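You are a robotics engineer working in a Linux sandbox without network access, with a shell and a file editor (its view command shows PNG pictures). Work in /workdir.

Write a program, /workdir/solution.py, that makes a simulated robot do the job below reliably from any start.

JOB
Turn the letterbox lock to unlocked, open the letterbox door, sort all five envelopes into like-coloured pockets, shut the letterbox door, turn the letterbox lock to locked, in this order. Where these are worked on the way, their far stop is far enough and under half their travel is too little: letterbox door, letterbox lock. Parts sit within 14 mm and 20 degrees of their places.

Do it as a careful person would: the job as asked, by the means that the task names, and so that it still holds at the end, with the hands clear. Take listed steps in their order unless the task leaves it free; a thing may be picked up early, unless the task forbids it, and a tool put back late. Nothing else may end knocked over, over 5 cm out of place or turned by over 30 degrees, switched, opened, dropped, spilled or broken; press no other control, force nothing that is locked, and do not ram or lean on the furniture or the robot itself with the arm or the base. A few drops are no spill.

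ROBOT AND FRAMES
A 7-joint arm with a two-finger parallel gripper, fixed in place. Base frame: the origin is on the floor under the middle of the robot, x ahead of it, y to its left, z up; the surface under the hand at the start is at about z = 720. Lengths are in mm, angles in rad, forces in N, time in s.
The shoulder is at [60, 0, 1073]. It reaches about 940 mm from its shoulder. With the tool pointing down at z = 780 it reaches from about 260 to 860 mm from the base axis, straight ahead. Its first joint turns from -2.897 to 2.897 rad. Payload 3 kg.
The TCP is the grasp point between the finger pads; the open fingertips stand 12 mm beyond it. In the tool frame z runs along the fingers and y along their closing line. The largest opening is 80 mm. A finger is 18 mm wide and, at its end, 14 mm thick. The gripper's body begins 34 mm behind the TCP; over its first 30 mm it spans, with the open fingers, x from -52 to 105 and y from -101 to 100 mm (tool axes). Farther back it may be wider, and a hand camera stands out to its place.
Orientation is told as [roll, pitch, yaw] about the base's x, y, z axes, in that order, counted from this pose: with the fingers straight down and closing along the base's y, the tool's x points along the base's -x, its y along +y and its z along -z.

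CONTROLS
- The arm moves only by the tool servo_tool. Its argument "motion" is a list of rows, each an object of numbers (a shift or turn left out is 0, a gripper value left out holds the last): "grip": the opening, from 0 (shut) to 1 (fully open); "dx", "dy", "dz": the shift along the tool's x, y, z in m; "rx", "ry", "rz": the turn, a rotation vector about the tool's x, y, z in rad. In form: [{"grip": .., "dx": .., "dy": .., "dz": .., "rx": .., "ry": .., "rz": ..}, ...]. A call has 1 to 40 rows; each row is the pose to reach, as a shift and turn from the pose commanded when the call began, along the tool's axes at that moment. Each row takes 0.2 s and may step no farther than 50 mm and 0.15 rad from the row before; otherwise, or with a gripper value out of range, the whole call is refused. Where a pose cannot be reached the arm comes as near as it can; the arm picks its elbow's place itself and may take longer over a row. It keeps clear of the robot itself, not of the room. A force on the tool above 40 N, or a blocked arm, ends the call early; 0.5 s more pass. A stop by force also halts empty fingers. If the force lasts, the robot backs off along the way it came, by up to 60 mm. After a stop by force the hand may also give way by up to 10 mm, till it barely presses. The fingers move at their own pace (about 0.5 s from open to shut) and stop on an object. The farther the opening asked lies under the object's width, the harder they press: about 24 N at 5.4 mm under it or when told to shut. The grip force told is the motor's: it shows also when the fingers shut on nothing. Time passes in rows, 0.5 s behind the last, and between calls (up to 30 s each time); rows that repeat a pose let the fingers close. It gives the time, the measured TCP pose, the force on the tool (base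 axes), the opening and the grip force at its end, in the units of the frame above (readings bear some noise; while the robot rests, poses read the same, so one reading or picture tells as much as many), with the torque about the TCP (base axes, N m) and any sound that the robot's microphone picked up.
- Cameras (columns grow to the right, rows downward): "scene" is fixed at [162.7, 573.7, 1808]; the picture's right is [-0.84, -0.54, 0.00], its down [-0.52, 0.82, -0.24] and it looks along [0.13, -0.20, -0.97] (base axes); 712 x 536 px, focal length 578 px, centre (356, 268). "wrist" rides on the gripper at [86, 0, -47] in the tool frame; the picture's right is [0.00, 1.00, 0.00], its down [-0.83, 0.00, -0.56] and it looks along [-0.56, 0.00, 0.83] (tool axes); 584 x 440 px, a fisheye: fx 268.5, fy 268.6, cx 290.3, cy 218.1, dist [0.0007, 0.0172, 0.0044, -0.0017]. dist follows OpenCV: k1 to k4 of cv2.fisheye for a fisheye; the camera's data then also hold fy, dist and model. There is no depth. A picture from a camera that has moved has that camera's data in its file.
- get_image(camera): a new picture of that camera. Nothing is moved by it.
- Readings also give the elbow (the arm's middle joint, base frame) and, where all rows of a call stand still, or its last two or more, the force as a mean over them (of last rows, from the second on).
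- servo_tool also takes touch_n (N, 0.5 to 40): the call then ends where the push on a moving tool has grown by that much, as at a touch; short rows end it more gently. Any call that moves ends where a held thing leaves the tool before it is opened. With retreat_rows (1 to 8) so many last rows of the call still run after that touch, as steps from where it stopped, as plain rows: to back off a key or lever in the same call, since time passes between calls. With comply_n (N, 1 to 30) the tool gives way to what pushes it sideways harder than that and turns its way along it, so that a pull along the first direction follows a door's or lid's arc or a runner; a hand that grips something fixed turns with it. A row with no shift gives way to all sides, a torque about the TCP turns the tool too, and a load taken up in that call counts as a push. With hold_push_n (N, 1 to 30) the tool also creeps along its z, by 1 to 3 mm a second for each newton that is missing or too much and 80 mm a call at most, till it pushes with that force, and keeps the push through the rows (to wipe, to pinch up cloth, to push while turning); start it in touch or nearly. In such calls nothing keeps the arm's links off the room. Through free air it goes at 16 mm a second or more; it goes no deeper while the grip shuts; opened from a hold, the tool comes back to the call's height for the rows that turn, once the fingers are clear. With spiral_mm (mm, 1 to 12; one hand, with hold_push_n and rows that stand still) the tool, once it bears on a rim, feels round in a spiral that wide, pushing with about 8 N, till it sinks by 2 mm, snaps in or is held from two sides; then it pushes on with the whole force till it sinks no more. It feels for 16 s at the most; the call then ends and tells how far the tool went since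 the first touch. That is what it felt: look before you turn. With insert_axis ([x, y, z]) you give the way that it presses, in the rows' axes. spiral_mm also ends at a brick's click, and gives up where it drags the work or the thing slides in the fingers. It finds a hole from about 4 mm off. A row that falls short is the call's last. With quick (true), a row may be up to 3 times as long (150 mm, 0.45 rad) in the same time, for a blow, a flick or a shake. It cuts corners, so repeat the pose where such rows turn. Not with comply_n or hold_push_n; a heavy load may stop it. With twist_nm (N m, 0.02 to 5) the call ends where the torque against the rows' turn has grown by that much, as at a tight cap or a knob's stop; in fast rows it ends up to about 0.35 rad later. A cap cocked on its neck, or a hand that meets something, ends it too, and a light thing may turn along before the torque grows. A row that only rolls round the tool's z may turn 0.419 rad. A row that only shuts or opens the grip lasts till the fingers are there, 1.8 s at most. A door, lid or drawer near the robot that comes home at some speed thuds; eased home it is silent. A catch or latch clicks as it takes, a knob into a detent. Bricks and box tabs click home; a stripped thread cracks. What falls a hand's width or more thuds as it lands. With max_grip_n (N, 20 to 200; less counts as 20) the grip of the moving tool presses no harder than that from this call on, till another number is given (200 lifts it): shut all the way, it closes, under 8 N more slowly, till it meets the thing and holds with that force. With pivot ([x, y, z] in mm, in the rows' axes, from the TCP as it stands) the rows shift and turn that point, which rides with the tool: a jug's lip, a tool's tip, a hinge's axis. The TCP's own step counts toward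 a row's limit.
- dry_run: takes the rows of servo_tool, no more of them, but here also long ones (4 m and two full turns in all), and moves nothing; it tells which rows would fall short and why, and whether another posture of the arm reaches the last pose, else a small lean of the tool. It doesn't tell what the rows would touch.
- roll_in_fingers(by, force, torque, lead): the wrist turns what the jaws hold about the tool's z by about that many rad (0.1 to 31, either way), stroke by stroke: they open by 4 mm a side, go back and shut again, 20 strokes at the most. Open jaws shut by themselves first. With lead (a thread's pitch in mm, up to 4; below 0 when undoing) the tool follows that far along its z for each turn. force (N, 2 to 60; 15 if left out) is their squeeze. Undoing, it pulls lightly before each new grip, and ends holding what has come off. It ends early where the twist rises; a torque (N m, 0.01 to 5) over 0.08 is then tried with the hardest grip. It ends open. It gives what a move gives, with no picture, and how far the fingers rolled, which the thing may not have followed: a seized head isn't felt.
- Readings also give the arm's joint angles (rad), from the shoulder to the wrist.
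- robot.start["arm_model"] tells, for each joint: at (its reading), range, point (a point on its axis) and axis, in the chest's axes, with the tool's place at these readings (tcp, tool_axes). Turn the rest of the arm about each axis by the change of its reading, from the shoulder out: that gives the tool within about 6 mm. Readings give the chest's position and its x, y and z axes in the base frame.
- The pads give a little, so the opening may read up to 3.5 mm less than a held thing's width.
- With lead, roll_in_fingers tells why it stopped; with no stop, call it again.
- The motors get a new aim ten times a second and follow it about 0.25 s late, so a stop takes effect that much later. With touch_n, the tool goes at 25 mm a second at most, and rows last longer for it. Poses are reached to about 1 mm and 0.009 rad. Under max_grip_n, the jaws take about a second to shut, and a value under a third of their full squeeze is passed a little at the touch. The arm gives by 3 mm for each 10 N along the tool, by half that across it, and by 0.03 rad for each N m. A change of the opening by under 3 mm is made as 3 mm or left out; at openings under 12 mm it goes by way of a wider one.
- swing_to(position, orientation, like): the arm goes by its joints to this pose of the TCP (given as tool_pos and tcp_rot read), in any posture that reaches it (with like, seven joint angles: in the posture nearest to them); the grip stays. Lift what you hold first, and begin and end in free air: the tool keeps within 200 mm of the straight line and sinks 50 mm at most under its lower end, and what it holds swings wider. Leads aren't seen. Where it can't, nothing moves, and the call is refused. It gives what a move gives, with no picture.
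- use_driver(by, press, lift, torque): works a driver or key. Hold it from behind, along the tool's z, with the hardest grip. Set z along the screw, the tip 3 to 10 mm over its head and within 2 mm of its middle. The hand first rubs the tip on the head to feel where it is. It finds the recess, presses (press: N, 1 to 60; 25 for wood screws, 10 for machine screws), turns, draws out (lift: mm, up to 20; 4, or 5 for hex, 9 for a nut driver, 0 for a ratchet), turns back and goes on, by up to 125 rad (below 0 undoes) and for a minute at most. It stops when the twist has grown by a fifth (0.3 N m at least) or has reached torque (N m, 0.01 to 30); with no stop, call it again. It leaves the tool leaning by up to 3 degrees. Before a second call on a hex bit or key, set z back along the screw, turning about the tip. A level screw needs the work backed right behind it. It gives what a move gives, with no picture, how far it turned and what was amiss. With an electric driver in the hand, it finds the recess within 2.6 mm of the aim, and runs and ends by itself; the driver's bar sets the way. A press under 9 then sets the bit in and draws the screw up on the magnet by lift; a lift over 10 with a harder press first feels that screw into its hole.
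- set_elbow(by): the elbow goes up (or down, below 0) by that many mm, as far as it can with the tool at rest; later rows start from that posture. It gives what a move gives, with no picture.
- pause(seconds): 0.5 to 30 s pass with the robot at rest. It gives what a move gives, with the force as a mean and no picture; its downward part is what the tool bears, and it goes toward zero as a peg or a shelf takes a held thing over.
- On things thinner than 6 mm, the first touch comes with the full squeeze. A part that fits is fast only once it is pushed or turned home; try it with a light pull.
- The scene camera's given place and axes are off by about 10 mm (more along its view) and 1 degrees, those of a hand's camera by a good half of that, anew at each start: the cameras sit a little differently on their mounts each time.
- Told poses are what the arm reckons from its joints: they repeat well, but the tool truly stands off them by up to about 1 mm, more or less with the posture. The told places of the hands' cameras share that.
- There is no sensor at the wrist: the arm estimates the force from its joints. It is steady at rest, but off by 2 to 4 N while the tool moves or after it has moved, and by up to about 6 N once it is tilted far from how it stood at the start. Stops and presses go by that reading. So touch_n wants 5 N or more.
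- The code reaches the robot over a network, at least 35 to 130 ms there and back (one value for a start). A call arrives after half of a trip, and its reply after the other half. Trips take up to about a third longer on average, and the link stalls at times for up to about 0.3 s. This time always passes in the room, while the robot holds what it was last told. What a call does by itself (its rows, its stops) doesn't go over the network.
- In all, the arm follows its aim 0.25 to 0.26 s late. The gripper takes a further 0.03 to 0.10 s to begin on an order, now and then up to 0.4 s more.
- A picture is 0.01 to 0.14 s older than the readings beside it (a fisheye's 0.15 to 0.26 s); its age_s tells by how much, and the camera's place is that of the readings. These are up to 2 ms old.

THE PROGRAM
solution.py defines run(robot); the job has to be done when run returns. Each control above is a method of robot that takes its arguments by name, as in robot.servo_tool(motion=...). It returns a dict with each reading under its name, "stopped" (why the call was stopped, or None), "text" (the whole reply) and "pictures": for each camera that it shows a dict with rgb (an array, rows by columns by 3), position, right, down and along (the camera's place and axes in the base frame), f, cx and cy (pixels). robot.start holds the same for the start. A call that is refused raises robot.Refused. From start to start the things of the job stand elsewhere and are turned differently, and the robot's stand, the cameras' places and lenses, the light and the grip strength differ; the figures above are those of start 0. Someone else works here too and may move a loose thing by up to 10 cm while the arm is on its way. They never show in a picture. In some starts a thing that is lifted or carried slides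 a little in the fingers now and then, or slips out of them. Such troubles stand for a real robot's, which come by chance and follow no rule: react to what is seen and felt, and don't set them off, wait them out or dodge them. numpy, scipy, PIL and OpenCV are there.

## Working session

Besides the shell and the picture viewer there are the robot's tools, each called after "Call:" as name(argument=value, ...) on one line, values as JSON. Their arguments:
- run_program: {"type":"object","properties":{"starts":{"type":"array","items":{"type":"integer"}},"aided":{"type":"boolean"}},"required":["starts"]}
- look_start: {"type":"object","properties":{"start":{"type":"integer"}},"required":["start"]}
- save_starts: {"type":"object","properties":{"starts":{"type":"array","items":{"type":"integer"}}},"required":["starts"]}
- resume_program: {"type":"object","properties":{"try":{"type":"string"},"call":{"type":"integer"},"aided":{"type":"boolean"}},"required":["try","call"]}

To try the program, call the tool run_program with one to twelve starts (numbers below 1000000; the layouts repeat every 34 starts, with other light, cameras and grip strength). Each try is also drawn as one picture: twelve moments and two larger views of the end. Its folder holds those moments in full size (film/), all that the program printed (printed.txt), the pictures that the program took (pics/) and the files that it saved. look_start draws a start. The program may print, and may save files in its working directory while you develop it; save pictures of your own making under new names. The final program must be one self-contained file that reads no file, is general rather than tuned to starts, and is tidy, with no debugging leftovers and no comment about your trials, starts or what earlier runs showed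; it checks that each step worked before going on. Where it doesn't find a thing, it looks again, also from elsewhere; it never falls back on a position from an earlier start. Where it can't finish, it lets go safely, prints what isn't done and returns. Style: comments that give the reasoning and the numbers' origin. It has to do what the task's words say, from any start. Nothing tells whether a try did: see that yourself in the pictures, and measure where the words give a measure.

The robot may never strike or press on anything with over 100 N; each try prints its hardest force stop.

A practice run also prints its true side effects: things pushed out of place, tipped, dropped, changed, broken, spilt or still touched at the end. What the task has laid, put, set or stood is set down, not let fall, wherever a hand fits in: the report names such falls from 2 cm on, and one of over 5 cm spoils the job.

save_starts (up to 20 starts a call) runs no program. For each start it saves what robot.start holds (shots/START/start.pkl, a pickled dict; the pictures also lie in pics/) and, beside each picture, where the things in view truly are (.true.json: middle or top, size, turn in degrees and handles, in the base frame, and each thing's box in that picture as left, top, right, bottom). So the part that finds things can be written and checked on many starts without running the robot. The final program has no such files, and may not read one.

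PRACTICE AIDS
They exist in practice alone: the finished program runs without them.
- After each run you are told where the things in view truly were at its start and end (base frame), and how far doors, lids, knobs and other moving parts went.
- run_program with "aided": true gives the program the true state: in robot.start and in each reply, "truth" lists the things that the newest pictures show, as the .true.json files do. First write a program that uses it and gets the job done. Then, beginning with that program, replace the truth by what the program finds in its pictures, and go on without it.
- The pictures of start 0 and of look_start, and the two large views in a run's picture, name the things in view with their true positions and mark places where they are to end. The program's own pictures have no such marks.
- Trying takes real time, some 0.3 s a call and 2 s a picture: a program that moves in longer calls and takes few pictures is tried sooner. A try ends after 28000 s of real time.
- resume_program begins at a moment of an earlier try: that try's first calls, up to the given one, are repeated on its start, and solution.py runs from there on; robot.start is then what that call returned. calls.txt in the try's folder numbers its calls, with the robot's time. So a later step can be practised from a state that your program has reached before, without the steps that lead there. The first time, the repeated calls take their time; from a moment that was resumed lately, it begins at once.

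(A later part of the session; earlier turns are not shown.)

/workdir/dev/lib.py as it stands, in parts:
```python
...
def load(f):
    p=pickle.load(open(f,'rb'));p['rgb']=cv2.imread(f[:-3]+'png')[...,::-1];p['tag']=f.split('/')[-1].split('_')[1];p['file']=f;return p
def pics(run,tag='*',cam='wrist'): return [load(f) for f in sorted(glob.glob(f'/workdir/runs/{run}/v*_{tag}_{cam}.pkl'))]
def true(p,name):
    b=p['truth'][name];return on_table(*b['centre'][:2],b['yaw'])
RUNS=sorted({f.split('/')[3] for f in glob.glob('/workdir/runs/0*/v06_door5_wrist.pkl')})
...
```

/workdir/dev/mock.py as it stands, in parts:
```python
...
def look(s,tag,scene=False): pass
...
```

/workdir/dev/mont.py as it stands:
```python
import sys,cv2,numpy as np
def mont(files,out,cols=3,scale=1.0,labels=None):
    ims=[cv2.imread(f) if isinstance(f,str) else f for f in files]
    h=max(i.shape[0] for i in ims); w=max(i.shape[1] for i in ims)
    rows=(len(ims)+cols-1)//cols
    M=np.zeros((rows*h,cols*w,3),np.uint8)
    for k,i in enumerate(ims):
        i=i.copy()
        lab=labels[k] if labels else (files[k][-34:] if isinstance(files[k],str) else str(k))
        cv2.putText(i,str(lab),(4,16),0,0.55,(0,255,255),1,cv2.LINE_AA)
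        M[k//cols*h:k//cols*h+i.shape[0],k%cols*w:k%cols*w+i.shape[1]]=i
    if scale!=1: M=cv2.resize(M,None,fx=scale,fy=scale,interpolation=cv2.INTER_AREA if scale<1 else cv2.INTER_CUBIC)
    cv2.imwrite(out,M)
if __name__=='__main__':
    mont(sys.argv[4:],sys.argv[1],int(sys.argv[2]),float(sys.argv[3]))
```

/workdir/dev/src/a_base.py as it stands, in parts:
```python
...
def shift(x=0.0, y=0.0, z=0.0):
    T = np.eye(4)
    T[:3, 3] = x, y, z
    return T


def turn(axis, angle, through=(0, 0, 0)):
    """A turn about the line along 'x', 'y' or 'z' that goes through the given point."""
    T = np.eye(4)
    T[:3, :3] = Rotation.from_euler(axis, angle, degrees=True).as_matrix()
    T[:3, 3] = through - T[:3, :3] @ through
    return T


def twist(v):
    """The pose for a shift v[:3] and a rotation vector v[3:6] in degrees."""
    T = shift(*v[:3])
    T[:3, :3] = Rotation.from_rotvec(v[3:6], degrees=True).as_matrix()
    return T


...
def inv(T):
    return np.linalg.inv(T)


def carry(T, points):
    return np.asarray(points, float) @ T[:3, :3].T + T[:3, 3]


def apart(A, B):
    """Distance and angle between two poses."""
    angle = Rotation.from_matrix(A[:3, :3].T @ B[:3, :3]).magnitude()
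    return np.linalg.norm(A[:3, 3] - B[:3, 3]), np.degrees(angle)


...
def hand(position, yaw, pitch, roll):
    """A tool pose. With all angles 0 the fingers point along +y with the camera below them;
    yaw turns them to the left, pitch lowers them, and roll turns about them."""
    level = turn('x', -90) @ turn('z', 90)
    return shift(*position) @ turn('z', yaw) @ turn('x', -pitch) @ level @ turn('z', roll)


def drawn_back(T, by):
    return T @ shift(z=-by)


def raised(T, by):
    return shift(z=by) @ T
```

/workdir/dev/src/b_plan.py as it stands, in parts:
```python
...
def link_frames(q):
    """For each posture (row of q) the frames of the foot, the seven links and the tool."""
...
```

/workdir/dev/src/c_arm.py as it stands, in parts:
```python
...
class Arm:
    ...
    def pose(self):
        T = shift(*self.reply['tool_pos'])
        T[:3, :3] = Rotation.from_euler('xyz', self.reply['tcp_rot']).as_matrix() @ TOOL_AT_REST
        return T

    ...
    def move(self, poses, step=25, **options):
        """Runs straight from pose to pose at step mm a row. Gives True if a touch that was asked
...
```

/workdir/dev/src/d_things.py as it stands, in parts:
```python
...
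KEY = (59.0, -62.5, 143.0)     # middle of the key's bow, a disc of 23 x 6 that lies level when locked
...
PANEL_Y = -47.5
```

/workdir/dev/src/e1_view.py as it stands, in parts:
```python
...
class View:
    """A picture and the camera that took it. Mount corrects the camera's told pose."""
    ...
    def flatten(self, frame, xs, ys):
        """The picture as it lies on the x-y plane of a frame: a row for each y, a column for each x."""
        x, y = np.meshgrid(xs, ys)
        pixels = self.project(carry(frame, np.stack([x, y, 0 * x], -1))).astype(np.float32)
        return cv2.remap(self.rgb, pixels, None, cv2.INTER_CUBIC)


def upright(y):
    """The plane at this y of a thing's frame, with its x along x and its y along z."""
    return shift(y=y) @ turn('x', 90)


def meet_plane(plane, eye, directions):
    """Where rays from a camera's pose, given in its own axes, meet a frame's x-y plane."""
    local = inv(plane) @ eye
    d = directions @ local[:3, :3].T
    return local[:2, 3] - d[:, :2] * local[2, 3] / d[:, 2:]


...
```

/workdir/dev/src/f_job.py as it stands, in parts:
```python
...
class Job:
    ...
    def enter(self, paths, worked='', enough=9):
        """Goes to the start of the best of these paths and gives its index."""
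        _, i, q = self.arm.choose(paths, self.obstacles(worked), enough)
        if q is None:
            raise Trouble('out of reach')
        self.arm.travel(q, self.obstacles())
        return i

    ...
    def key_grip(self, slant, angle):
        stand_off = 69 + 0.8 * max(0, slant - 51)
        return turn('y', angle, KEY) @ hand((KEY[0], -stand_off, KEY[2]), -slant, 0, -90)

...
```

```bash
cd /workdir/dev; cat > v3.py <<'E'
exec(open('lib.py').read())
xs,zs=np.arange(-75,75,.4),np.arange(35,247,.4);sift=cv2.SIFT_create(contrastThreshold=.02)
def cal(ps,box,mode):
    panel=box@upright(PANEL_Y);found=[];views=[View(p) for p in ps];Q=np.array([p['q'] for p in ps]);F0=inv(link_frames(Q)[:,8])
    for view in views:
        g=cv2.normalize(view.flatten(panel,xs,zs).mean(2),None,0,255,cv2.NORM_MINMAX,cv2.CV_8U);k,d=sift.detectAndCompute(g,None)
        s=np.array([(*q.pt,0) for q in k])*.4+(xs[0],zs[0],0);found.append((s,d,carry(inv(view.pose)@panel,s)))
    pairs=[]
    for i,j in zip(*np.triu_indices(len(views),1)):
        (si,li,ri),(sj,lj,rj)=found[i],found[j]
        a,b=np.array([(m.queryIdx,m.trainIdx) for m,n in cv2.BFMatcher().knnMatch(li,lj,2) if m.distance<.7*n.distance],int).reshape(-1,2).T
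        k=(np.linalg.norm(si[a]-sj[b],axis=1)<30)&(np.linalg.norm(si[a,:2]-KEY[::2],axis=1)>25);pairs.append((i,ri[a[k]],j,rj[b[k]]))
    told=np.array([v.told for v in views])
    def mis(v):
        pl=box@shift(y=v[6])@turn('z',v[7])@upright(PANEL_Y);C=link_frames(Q+np.radians(v[8:15])*(mode>0))[:,8]@F0@told@twist(v)
        return np.concatenate([(meet_plane(pl,C[i],a)-meet_plane(pl,C[j],b)).ravel() for i,a,j,b in pairs]+[v[:6]*.03,v[8:]*10])
    v=np.zeros(15)
    for sc in(3,.3): f=least_squares(mis,v,loss='soft_l1',f_scale=sc);v=f.x
    return f
for r in RUNS:
    ps=pics(r,'door?');B=true(ps[-1],'letterbox')
    f=cal(ps,B,1);print(r,f.x[:8].round(2).tolist(),f.x[8:].round(2).tolist(),np.median(abs(f.fun)).round(2))
E
python v3.py
```

```text
021_start0 [41.32, 6.49, 4.48, 0.59, -17.06, 25.3, 1.89, -0.13] [0.0, -0.02, 0.08, -0.19, 0.07, 0.0, -30.74] 0.24
022_start0 [-4.11, -1.84, 3.3, 0.61, -0.08, 0.18, 1.1, -0.5] [-0.0, -0.02, 0.05, -0.04, -0.01, 0.11, -0.04] 0.27
023_start0 [-3.81, -2.85, 2.64, 0.56, -0.07, -0.04, 4.08, -0.37] [0.0, -0.01, -0.13, -0.2, -0.1, -0.1, -0.0] 0.19
023_start7 [3.76, -3.72, -5.01, -0.48, -1.49, 2.28, -1.63, -0.22] [-0.0, -0.05, 0.03, 0.07, -0.21, 0.0, -2.86] 0.22
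023_start9 [4.39, 4.52, 1.55, -0.56, 0.29, -0.85, 0.54, 0.64] [-0.0, 0.06, 0.19, -0.09, 0.35, 0.13, 0.11] 0.25
025_start0 [-3.47, -2.44, 5.38, 0.58, -0.27, 0.45, -0.42, -0.39] [-0.0, -0.17, 0.2, 0.08, -0.12, -0.04, -0.0] 0.2
025_start1 [2.44, 7.12, -10.06, -0.54, 0.39, -0.14, -5.08, 0.68] [-0.0, -0.21, 0.08, 0.47, -0.06, 0.03, -0.0] 0.26
025_start2 [0.28, 2.83, -11.69, -0.24, -0.08, 0.14, 1.24, -0.33] [-0.0, -0.03, 0.05, 0.0, -0.05, 0.1, -0.01] 0.21
025_start3 [2.33, -10.42, 0.52, -0.48, -0.46, 0.29, 0.68, -0.84] [0.0, 0.02, -0.08, 0.09, 0.01, -0.01, 0.01] 0.21
025_start4 [-4.07, -5.53, -8.02, -1.25, -0.24, -0.27, -4.13, 0.57] [-0.0, 0.41, 0.27, -0.3, -0.99, 0.07, -0.04] 0.31
025_start5 [-33.5, 5.93, -3.63, -0.15, 11.96, -16.75, 2.01, -0.64] [0.0, 0.12, -0.06, -0.04, -0.1, 0.34, 20.93] 0.32
025_start8 [1.76, -1.39, 12.41, -0.51, 0.2, -0.12, 4.04, -0.21] [-0.0, -0.06, 0.13, -0.12, -0.22, -0.15, -0.05] 0.32
026_start10 [2.14, 5.2, -0.51, -0.37, -0.11, -0.14, -1.51, -0.37] [0.0, -0.08, -0.05, 0.09, -0.04, 0.1, -0.03] 0.26
026_start11 [24.17, 8.05, 2.52, 0.1, -10.53, 15.81, 2.88, -0.23] [-0.0, -0.18, -0.0, 0.02, -0.1, -0.21, -19.54] 0.21
026_start12 [6.06, 6.7, 3.78, 0.61, 0.2, 0.45, 2.14, 0.21] [0.0, 0.22, 0.25, -0.27, 0.02, 0.23, -0.01] 0.25
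026_start13 [-2.56, 4.05, 6.92, 0.66, -0.16, 0.39, 1.9, -0.58] [0.0, 0.04, 0.04, -0.02, 0.45, 0.24, -0.01] 0.22
026_start14 [2.91, -0.27, -1.6, -0.11, -1.97, 2.49, 1.01, 0.91] [-0.0, -0.03, 0.02, 0.01, 0.91, -0.36, -5.03] 0.24
026_start4 [-8.09, -6.73, -12.28, -0.57, 0.31, -1.75, 2.66, 0.66] [-0.0, -0.12, -0.24, -0.02, 0.66, -0.76, -0.01] 0.25
```

```bash
cd /workdir/dev; cat > x2.py <<'E'
def run(robot):
    j=Job(robot);arm=j.arm
    arm.move([raised(arm.pose, max(0, 1150 - arm.pose[2, 3]))]);j.look('survey',True)
    def two(tag):
        j.look(tag+'a');arm.reply=robot.pause(seconds=1.0);j.look(tag+'b')
    for n,(position,yaw,pitch,roll) in enumerate((((0,-170,250),0,55,0),((90,-150,240),35,52,0),((-90,-150,240),-35,52,0),((20,-170,250),-20,45,-75),((-20,-170,250),20,45,75),((0,-200,270),0,38,180),((0,-140,230),0,50,-40),((0,-140,230),0,50,40))):
        try: j.enter([[j.box@hand(position,yaw,pitch,roll)]])
        except Trouble as e: continue
        two('d%d'%n)
        if n==0:
            for m,(position,yaw,pitch,roll) in enumerate((((0,-170,250),0,50,-45),((40,-150,240),15,55,-45),((-40,-150,240),-15,55,-45),((0,-130,190),0,60,0),((0,-170,250),0,50,45),((0,-170,250),0,55,0))):
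                try: arm.move([j.box@hand(position,yaw,pitch,roll)])
                except Trouble as e: print(m,e)
                two('l%d'%m)
    for a in (0,45,90):
        try: j.enter([[j.box@drawn_back(j.key_grip(45,a),70)]])
        except Trouble as e: continue
        two('k%d'%a)
E
cd src; cat a_base.py b_plan.py c_arm.py d_things.py f_job.py z_aided.py ../x2.py > /workdir/solution.py
```

```text
(no output)
```

Call:
run_program(starts=[12,14,46], aided=true)

```text
start 12: the program ran to its end; ended at 124 s after 107 calls; force stops 0; side effects: none; picture: runs/027_start12/film.png
truly, at the start (base frame, mm): letterbox door middle [395.0, 545.0, 858.0], turned to 0.0 degrees (shut 0.0, open 112.0); sorting rack middle [679.0, 413.0, 776.0], turned 71.0 degrees; red envelope middle [533.0, 246.0, 781.0], turned -44.0 degrees; purple envelope middle [488.0, 200.0, 781.0], turned -44.0 degrees; orange envelope middle [555.0, 269.0, 781.0], turned -44.0 degrees; teal envelope middle [511.0, 223.0, 781.0], turned -44.0 degrees; black key middle [419.0, 491.0, 863.0], turned 32.0 degrees; letterbox middle [432.0, 569.0, 866.0], turned -58.0 degrees
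truly, at the end (base frame, mm): letterbox lock middle [436.0, 493.0, 863.0], turned to 0.0 degrees (shut 0.0, open 90.0); letterbox door middle [395.0, 545.0, 858.0], turned to 0.0 degrees (shut 0.0, open 112.0); sorting rack middle [679.0, 413.0, 776.0], turned 71.0 degrees; red envelope middle [533.0, 246.0, 781.0], turned -44.0 degrees; purple envelope middle [488.0, 200.0, 781.0], turned -44.0 degrees; orange envelope middle [555.0, 269.0, 781.0], turned -44.0 degrees; teal envelope middle [511.0, 223.0, 781.0], turned -44.0 degrees; black key middle [419.0, 491.0, 863.0], turned 32.0 degrees; letterbox middle [432.0, 569.0, 866.0], turned -58.0 degrees; letter stand middle [519.0, 232.0, 738.0], turned -44.0 degrees
truly, parts that move: letterbox door turns from 0 (shut) to 112 (open) degrees: 0 at the start, 0 to 0 on the way, 0 at the end; letterbox lock turns from 0 (shut) to 90 (open) degrees: 0 at the start, 0 to 0 on the way, 0 at the end
OTHER [ 1.016  0.026  0.229  2.267  1.094 -0.042 -0.213] [ 1.468  0.027 -0.225  2.261  1.135 -0.032 -0.241]

start 14: the program ran to its end; ended at 91 s after 92 calls; force stops 0; side effects: none; picture: runs/027_start14/film.png
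truly, at the start (base frame, mm): letterbox lock middle [431.0, 602.0, 863.0], turned to 0.0 degrees (shut 0.0, open 90.0); letterbox door middle [364.0, 607.0, 858.0], turned to 0.0 degrees (shut 0.0, open 112.0); sorting rack middle [630.0, 433.0, 776.0], turned -119.0 degrees; red envelope middle [402.0, 282.0, 781.0], turned -71.0 degrees; purple envelope middle [341.0, 261.0, 781.0], turned -71.0 degrees; orange envelope middle [432.0, 292.0, 781.0], turned -71.0 degrees; teal envelope middle [371.0, 271.0, 781.0], turned -71.0 degrees; letter stand middle [383.0, 276.0, 738.0], turned -71.0 degrees; rubber stamp middle [672.0, 227.0, 759.0], turned -57.0 degrees; black key middle [420.0, 588.0, 863.0], turned 79.0 degrees; letterbox middle [372.0, 651.0, 866.0], turned -11.0 degrees
truly, at the end (base frame, mm): letterbox lock middle [431.0, 602.0, 863.0], turned to 0.0 degrees (shut 0.0, open 90.0); letterbox door middle [364.0, 607.0, 858.0], turned to 0.0 degrees (shut 0.0, open 112.0); sorting rack middle [630.0, 433.0, 776.0], turned -119.0 degrees; red envelope middle [402.0, 282.0, 781.0], turned -71.0 degrees; purple envelope middle [341.0, 261.0, 781.0], turned -71.0 degrees; orange envelope middle [432.0, 292.0, 781.0], turned -71.0 degrees; teal envelope middle [371.0, 271.0, 781.0], turned -71.0 degrees; black key middle [420.0, 588.0, 863.0], turned 79.0 degrees; letterbox middle [372.0, 651.0, 866.0], turned -11.0 degrees; letter stand middle [383.0, 276.0, 738.0], turned -71.0 degrees; rubber stamp middle [672.0, 227.0, 759.0], turned -57.0 degrees
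truly, parts that move: letterbox lock turns from 0 (shut) to 90 (open) degrees: 0 at the start, 0 to 0 on the way, 0 at the end; letterbox door turns from 0 (shut) to 112 (open) degrees: 0 at the start, 0 to 0 on the way, 0 at the end

start 46: the program ran to its end; ended at 114 s after 105 calls; force stops 0; side effects: none; picture: runs/027_start46/film.png
truly, at the start (base frame, mm): letterbox lock middle [436.0, 492.0, 863.0], turned to 0.0 degrees (shut 0.0, open 90.0); letterbox door middle [395.0, 545.0, 858.0], turned to 0.0 degrees (shut 0.0, open 112.0); sorting rack middle [679.0, 413.0, 776.0], turned 71.0 degrees; red envelope middle [533.0, 246.0, 781.0], turned -44.0 degrees; purple envelope middle [488.0, 200.0, 781.0], turned -44.0 degrees; orange envelope middle [555.0, 269.0, 781.0], turned -44.0 degrees; teal envelope middle [511.0, 223.0, 781.0], turned -44.0 degrees; letter stand middle [520.0, 232.0, 738.0], turned -44.0 degrees; black key middle [419.0, 491.0, 863.0], turned 32.0 degrees
truly, at the end (base frame, mm): letterbox lock middle [436.0, 492.0, 863.0], turned to 0.0 degrees (shut 0.0, open 90.0); letterbox door middle [395.0, 545.0, 858.0], turned to 0.0 degrees (shut 0.0, open 112.0); sorting rack middle [679.0, 413.0, 776.0], turned 71.0 degrees; red envelope middle [533.0, 246.0, 781.0], turned -44.0 degrees; purple envelope middle [488.0, 200.0, 781.0], turned -44.0 degrees; orange envelope middle [555.0, 269.0, 781.0], turned -44.0 degrees; teal envelope middle [511.0, 223.0, 781.0], turned -44.0 degrees; black key middle [419.0, 491.0, 863.0], turned 32.0 degrees; letterbox middle [433.0, 569.0, 866.0], turned -58.0 degrees; letter stand middle [520.0, 232.0, 738.0], turned -44.0 degrees
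truly, parts that move: letterbox lock turns from 0 (shut) to 90 (open) degrees: 0 at the start, 0 to 0 on the way, 0 at the end; letterbox door turns from 0 (shut) to 112 (open) degrees: 0 at the start, 0 to 0 on the way, 0 at the end
```

```bash
cd /workdir/dev; cat > v4.py <<'E'
exec(open('v3.py').read().split('for r in RUNS')[0].replace("    def mis(v):","    def mis(v):\n        v=v.copy();v[14]=v[8]=0").replace("v[8:]*10","v[8:]*3"))
np.set_printoptions(precision=2)
for r in sys.argv[1:]:
    A=pics(r,'[dlk]*a');Bp=pics(r,'[dlk]*b');B=true(Bp[-1],'letterbox');print(r)
    sh=[]
    for a,b in zip(A,Bp):
        pa=cv2.goodFeaturesToTrack(a['rgb'][60:280,150:430,1].copy(),200,.02,5)+np.float32([150,60]);pb=cv2.calcOpticalFlowPyrLK(a['rgb'][...,1].copy(),b['rgb'][...,1].copy(),pa,None)[0]
        sh.append((a['tag'],round(float(np.median(np.linalg.norm(pa-pb,axis=2))),2),round(float(apart(a['T'],b['T'])[0]),1)))
    print(sh)
    for name,ps in(('all a',A),('all b',Bp),('d b',[p for p in Bp if p['tag'][0]=='d']),('l b',[p for p in Bp if p['tag'][0]=='l']),('lk b',[p for p in Bp if p['tag'][0]!='d'])):
      for mode in(0,1):
        f=cal(ps,B,mode);print(' ',name,mode,f.x[:8],f.x[9:14],np.median(abs(f.fun)).round(2))
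E
python v4.py 027_start12 027_start14 027_start46
```

```text
027_start12
[('d0a', 0.3, 0.2), ('l0a', 0.64, 0.2), ('l1a', 0.96, 0.2), ('l2a', 0.73, 0.7), ('l3a', 0.99, 0.4), ('l4a', 0.45, 0.3), ('l5a', 0.46, 0.1), ('d1a', 0.31, 0.2), ('d2a', 0.85, 0.7), ('d3a', 0.36, 0.3), ('d4a', 0.32, 0.4), ('d5a', 0.23, 0.1), ('d6a', 0.43, 0.2), ('d7a', 0.39, 0.3), ('k45a', 0.23, 0.0), ('k90a', 1.51, 0.3)]
  all a 0 [ 9.39  6.4   6.89  0.48 -0.93  0.81 -0.55 -0.89] [0. 0. 0. 0. 0.] 1.14
  all a 1 [ 4.65  8.19  5.94  0.76  0.5   0.1  -0.54  0.71] [ 0.18  0.35 -0.12 -0.09  0.44] 0.36
  all b 0 [ 9.16  6.11  6.19  0.44 -0.85  0.48 -0.21 -0.65] [0. 0. 0. 0. 0.] 0.78
  all b 1 [ 5.51  7.33  5.93  0.56  0.29  0.19 -0.08  0.48] [ 0.12  0.34 -0.17 -0.09  0.39] 0.14
  d b 0 [10.72  4.95  6.6  -0.07 -1.24  0.41 -2.84 -1.38] [0. 0. 0. 0. 0.] 1.78
  d b 1 [5.49 7.21 6.36 0.57 0.3  0.23 0.24 0.52] [ 0.12  0.34 -0.17 -0.13  0.39] 0.14
  l b 0 [ 4.05  6.38  6.2   0.28  0.72 -0.81 -0.25  1.34] [0. 0. 0. 0. 0.] 0.24
  l b 1 [5.46 7.17 6.8  0.59 0.37 0.1  0.07 0.84] [ 0.1   0.38 -0.21 -0.14  0.27] 0.11
  lk b 0 [ 8.93  6.14  5.76  0.26 -0.86  0.5   0.57 -0.6 ] [0. 0. 0. 0. 0.] 0.43
  lk b 1 [5.17 7.43 6.05 0.57 0.41 0.07 0.42 0.56] [ 0.11  0.3  -0.2  -0.08  0.38] 0.11
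027_start14
[('d0a', 0.48, 0.1), ('l0a', 1.22, 0.8), ('l1a', 1.18, 0.2), ('l2a', 1.47, 0.4), ('l3a', 1.12, 0.3), ('l4a', 0.62, 0.3), ('l5a', 0.6, 0.5), ('d1a', 0.86, 0.2), ('d2a', 0.51, 0.3), ('d3a', 0.4, 0.1), ('d4a', 0.75, 0.1), ('d5a', 0.62, 0.2), ('d6a', 0.32, 0.2), ('d7a', 1.28, 0.4), ('k45a', 0.29, 0.4), ('k90a', 2.74, 1.3)]
  all a 0 [-3.71  1.86 -2.27 -0.19  0.78 -0.59  0.13  1.03] [0. 0. 0. 0. 0.] 0.45
  all a 1 [-3.36  2.08 -1.97  0.03  0.67 -0.49  1.04  0.83] [ 0.06 -0.01 -0.04  0.06 -0.05] 0.42
  all b 0 [-2.65  1.48 -2.09 -0.32  0.42 -0.15 -0.56  0.31] [0. 0. 0. 0. 0.] 0.19
  all b 1 [-2.76  1.59 -2.14 -0.26  0.46 -0.2  -0.41  0.36] [ 0.02  0.02  0.01  0.01 -0.  ] 0.17
  d b 0 [-2.67  1.08 -1.84 -0.4   0.45 -0.25 -0.45  0.42] [0. 0. 0. 0. 0.] 0.18
  d b 1 [-2.71  1.59 -1.44 -0.34  0.5  -0.39 -0.92  0.45] [-0.03  0.03  0.02  0.12  0.03] 0.14
  l b 0 [-1.03  1.53 -1.63 -0.24 -0.17  0.47 -0.44 -0.68] [0. 0. 0. 0. 0.] 0.15
  l b 1 [-1.61  1.12  0.18 -0.29  0.13  0.18 -0.17  0.02] [-0.05  0.17  0.02  0.01  0.14] 0.12
  lk b 0 [-1.81  1.51 -1.92 -0.31  0.12  0.11 -0.77 -0.14] [0. 0. 0. 0. 0.] 0.14
  lk b 1 [-2.13  1.67 -2.11 -0.29  0.22  0.06 -1.05 -0.04] [ 0.04  0.01  0.02 -0.01  0.02] 0.14
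027_start46
[('d0a', 0.78, 0.4), ('l0a', 0.49, 0.2), ('l1a', 0.25, 0.1), ('l2a', 0.76, 0.4), ('l3a', 0.88, 0.3), ('l4a', 1.15, 0.2), ('l5a', 1.12, 0.7), ('d1a', 0.45, 0.3), ('d2a', 1.1, 0.5), ('d3a', 0.45, 0.2), ('d4a', 0.34, 0.1), ('d5a', 0.8, 0.1), ('d6a', 0.32, 0.1), ('d7a', 0.93, 0.5), ('k45a', 2.05, 0.0), ('k90a', 1.16, 0.6)]
  all a 0 [-4.01 -1.9   4.77  0.   -0.63 -0.43 -0.23 -0.18] [0. 0. 0. 0. 0.] 0.51
  all a 1 [-4.86 -1.48  4.23 -0.03 -0.44 -0.52 -1.12 -0.08] [0.03 0.01 0.05 0.03 0.08] 0.49
  all b 0 [-5.24 -1.82  5.02  0.12 -0.34 -0.32  0.08  0.  ] [0. 0. 0. 0. 0.] 0.28
  all b 1 [-5.28 -1.96  5.37  0.14 -0.3  -0.22  0.5   0.1 ] [-0.    0.06 -0.04 -0.03  0.02] 0.2
  d b 0 [-5.35 -1.9   5.53  0.09 -0.3  -0.17 -0.18 -0.01] [0. 0. 0. 0. 0.] 0.32
  d b 1 [-4.93 -2.32  6.02  0.13 -0.36 -0.15  1.    0.05] [-0.02  0.05 -0.07 -0.05 -0.03] 0.16
  l b 0 [-6.37 -1.57  5.02  0.16 -0.06 -0.57  0.44  0.21] [0. 0. 0. 0. 0.] 0.22
  l b 1 [-4.83 -1.81  7.37  0.27 -0.23 -0.66  2.    0.42] [ 0.05  0.23 -0.25  0.01  0.05] 0.12
  lk b 0 [-5.46 -1.81  4.96  0.14 -0.33 -0.41  0.64 -0.06] [0. 0. 0. 0. 0.] 0.2
  lk b 1 [-5.33 -1.59  5.93  0.22 -0.28 -0.37  1.52  0.01] [ 0.04  0.1  -0.14 -0.03  0.08] 0.14
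```

```bash
cd /workdir/dev
R=../runs/026_start13; python mont.py m1.png 4 0.8 $R/v10*.png $R/v11*.png $R/v12*.png $R/v13*.png $R/v14*.png $R/v15*.png $R/v16*.png $R/v27*.png $R/v28*.png $R/v29*.png $R/v30*.png $R/v31*.png $R/v32*.png $R/v38*.png $R/v39*.png $R/v41*.png
```

```text
(no output)
```

View /workdir/dev/m1.png

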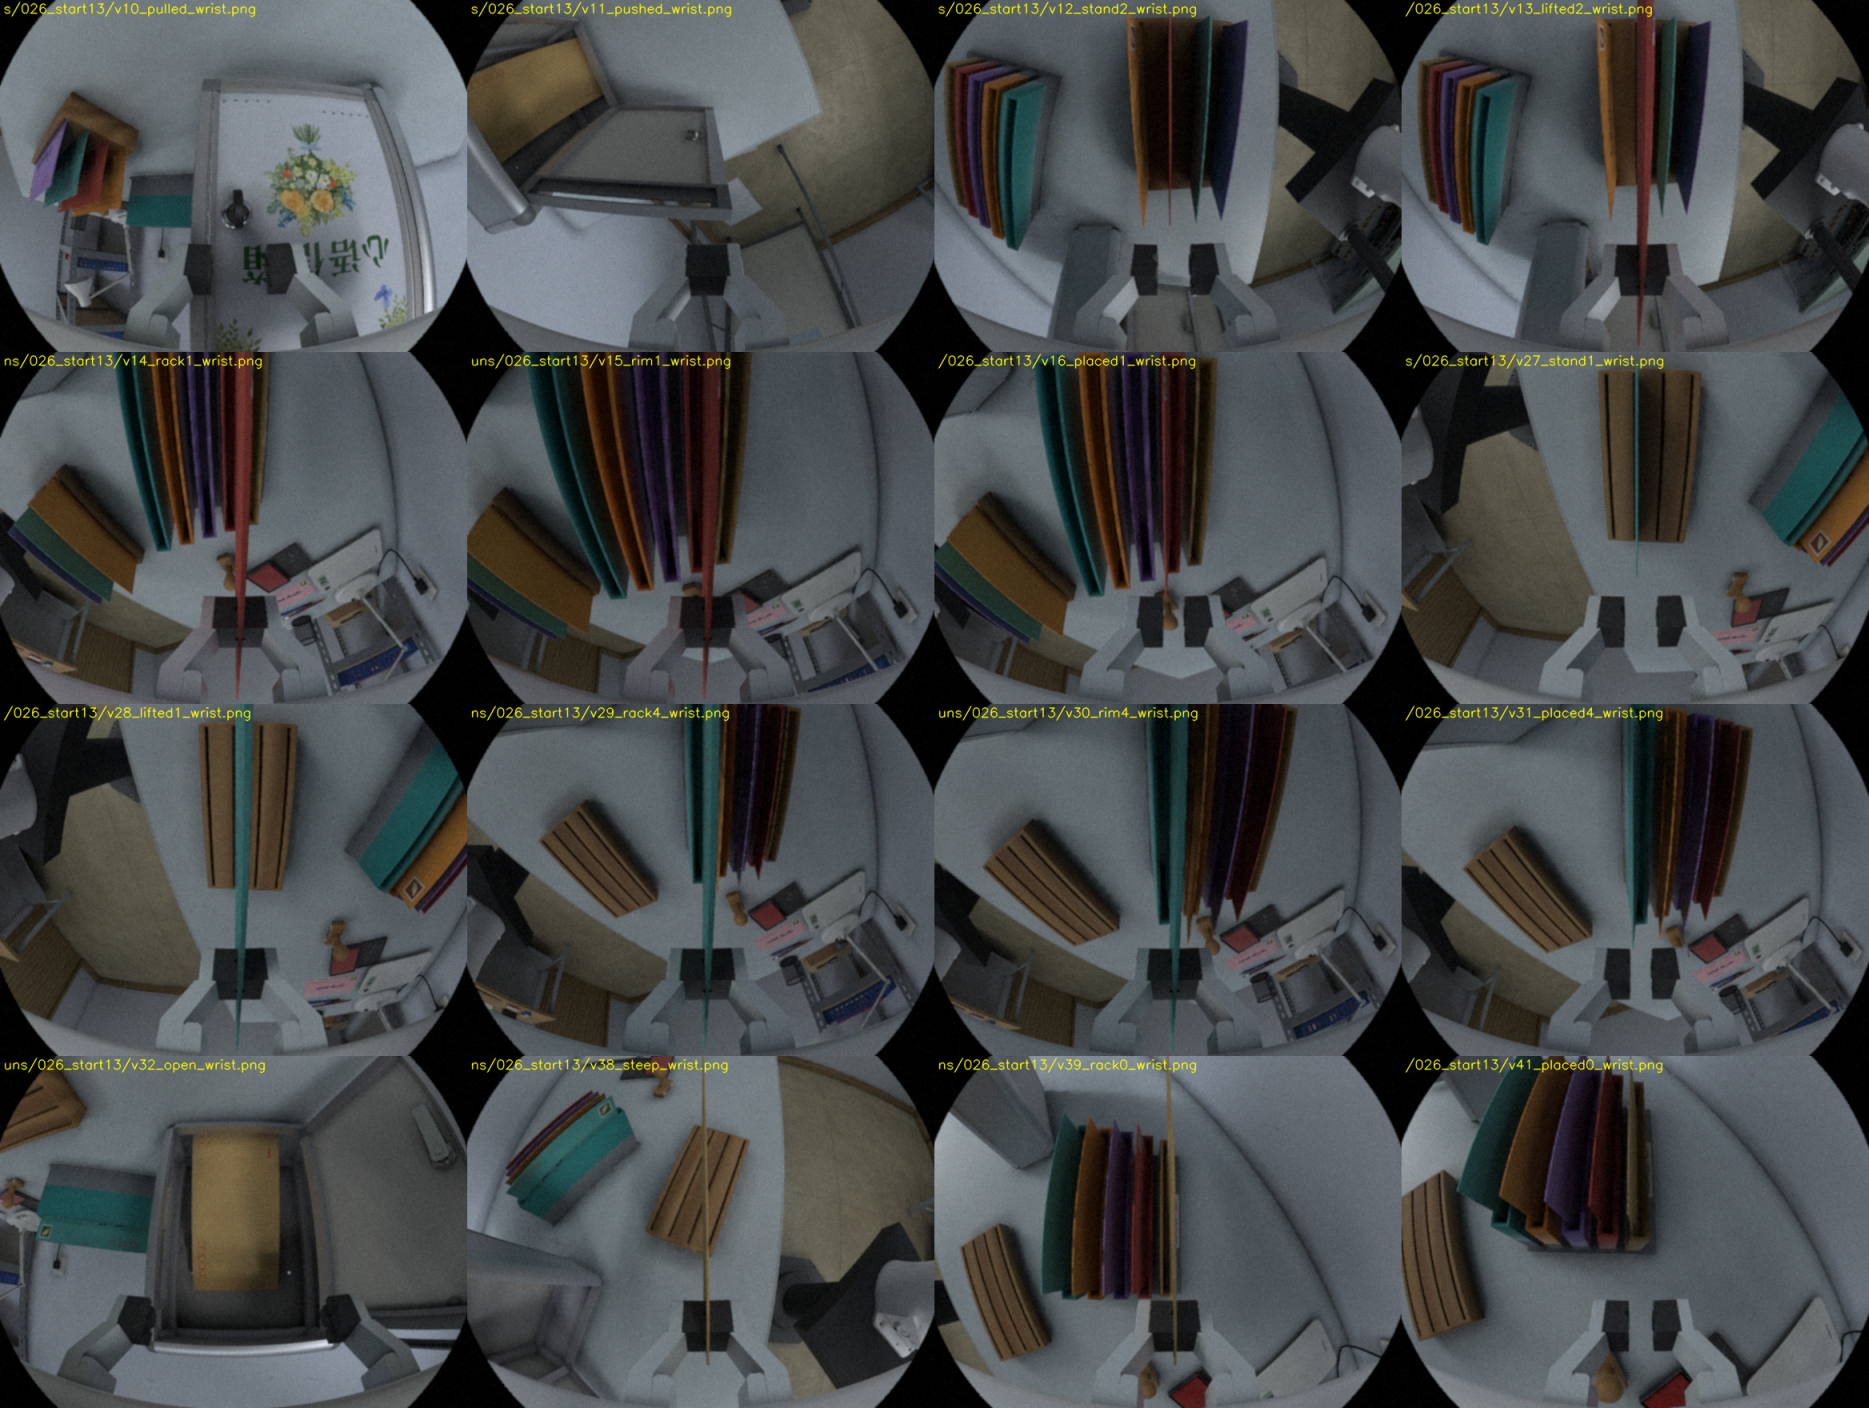

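```bash
cd /workdir/dev; cat > v5.py <<'E'
exec(open('lib.py').read())
def lp(f): p=pickle.load(open(f,'rb'));return p
col={1:'red',2:'purple',3:'orange',4:'teal'}
for r in sorted({f.split('/')[3] for f in glob.glob('/workdir/runs/02[2-6]*/v*rim1_wrist.pkl')}):
    o=[]
    for k,c in col.items():
        for f in glob.glob(f'/workdir/runs/{r}/v*_rim{k}_wrist.pkl'):
            p=lp(f);e=p['truth'][c+' envelope'];v=carry(inv(p['T']),e['centre']);o.append(f"{v.round(0).astype(int)} h{e['foot_top_z'][1]-e['foot_top_z'][0]:.0f} {p['opening']}")
    print(r,' | '.join(o))
E
python v5.py; python mont.py m1.png 4 0.66 ../runs/025_start[1258]/v00*scene.png ../runs/025_start[1258]/v00*wrist.png ../runs/026_start1[0134]/v00*wrist.png
```

```text
022_start0 [ 0  0 47] h111 1.6 | [ 1  1 47] h110 1.6 | [-51   0  48] h110 1.6 | [ 0  1 47] h110 1.6
023_start0 [ 0  0 47] h133 1.6
023_start7 [-2  0 47] h132 1.7 | [ 0  0 48] h132 1.7 | [ 0  0 48] h131 1.7 | [-1  0 47] h131 1.7
023_start9 [ 1  0 48] h131 1.6 | [ 2 -1 48] h131 1.6 | [ 2  0 48] h132 1.6 | [ 1  0 48] h133 1.6
025_start0 [ 0  1 47] h132 1.6 | [ 0  0 47] h132 1.6 | [-1 -1 47] h132 1.6 | [ 1  0 47] h132 1.6
025_start1 [-45   0  47] h131 1.8 | [-45   0  48] h132 1.8 | [ 0  0 48] h131 1.8 | [-1  0 47] h132 1.8
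025_start2 [ 1  1 47] h131 1.6 | [ 0  1 46] h132 1.6 | [45 -1 48] h131 1.6 | [ 0  1 46] h131 1.6
025_start3 [-1  1 47] h131 1.6 | [-1  0 47] h132 1.6 | [ 0  0 48] h133 1.6 | [ 0  0 47] h132 1.6
025_start5 [ 0  0 48] h132 1.7 | [ 0  0 48] h132 1.7 | [ 0  1 49] h133 1.7 | [ 0  0 48] h132 1.7
025_start6 [ 0 -1 47] h130 1.7 | [ 0  0 47] h131 1.7 | [ 0  0 47] h132 1.7 | [ 0  0 47] h132 1.7
025_start8 [ 0  0 48] h131 1.6 | [ 0  1 48] h131 1.6 | [ 0  1 47] h131 1.6 | [ 0  1 47] h131 1.6
026_start10 [ 0  0 48] h131 1.6 | [ 0  0 47] h131 1.6 | [44  0 47] h132 1.6 | [ 1  1 48] h132 1.6
026_start11 [ 0 -1 47] h132 1.8 | [-1  0 47] h133 1.8 | [-1  0 47] h132 1.8 | [-1  0 47] h132 1.8
026_start12 [ 2  0 47] h132 1.5 | [ 2  0 48] h132 1.5 | [ 0  0 47] h132 1.5 | [ 1  0 46] h131 1.5
026_start13 [ 0  0 48] h132 1.7 | [ 0  0 48] h132 1.7 | [-1  0 47] h131 1.7 | [ 0  0 49] h133 1.7
026_start14 [ 0  0 48] h133 1.7 | [ 0  1 47] h131 1.7 | [-1  0 48] h131 1.7 | [-1  0 47] h131 1.7
```

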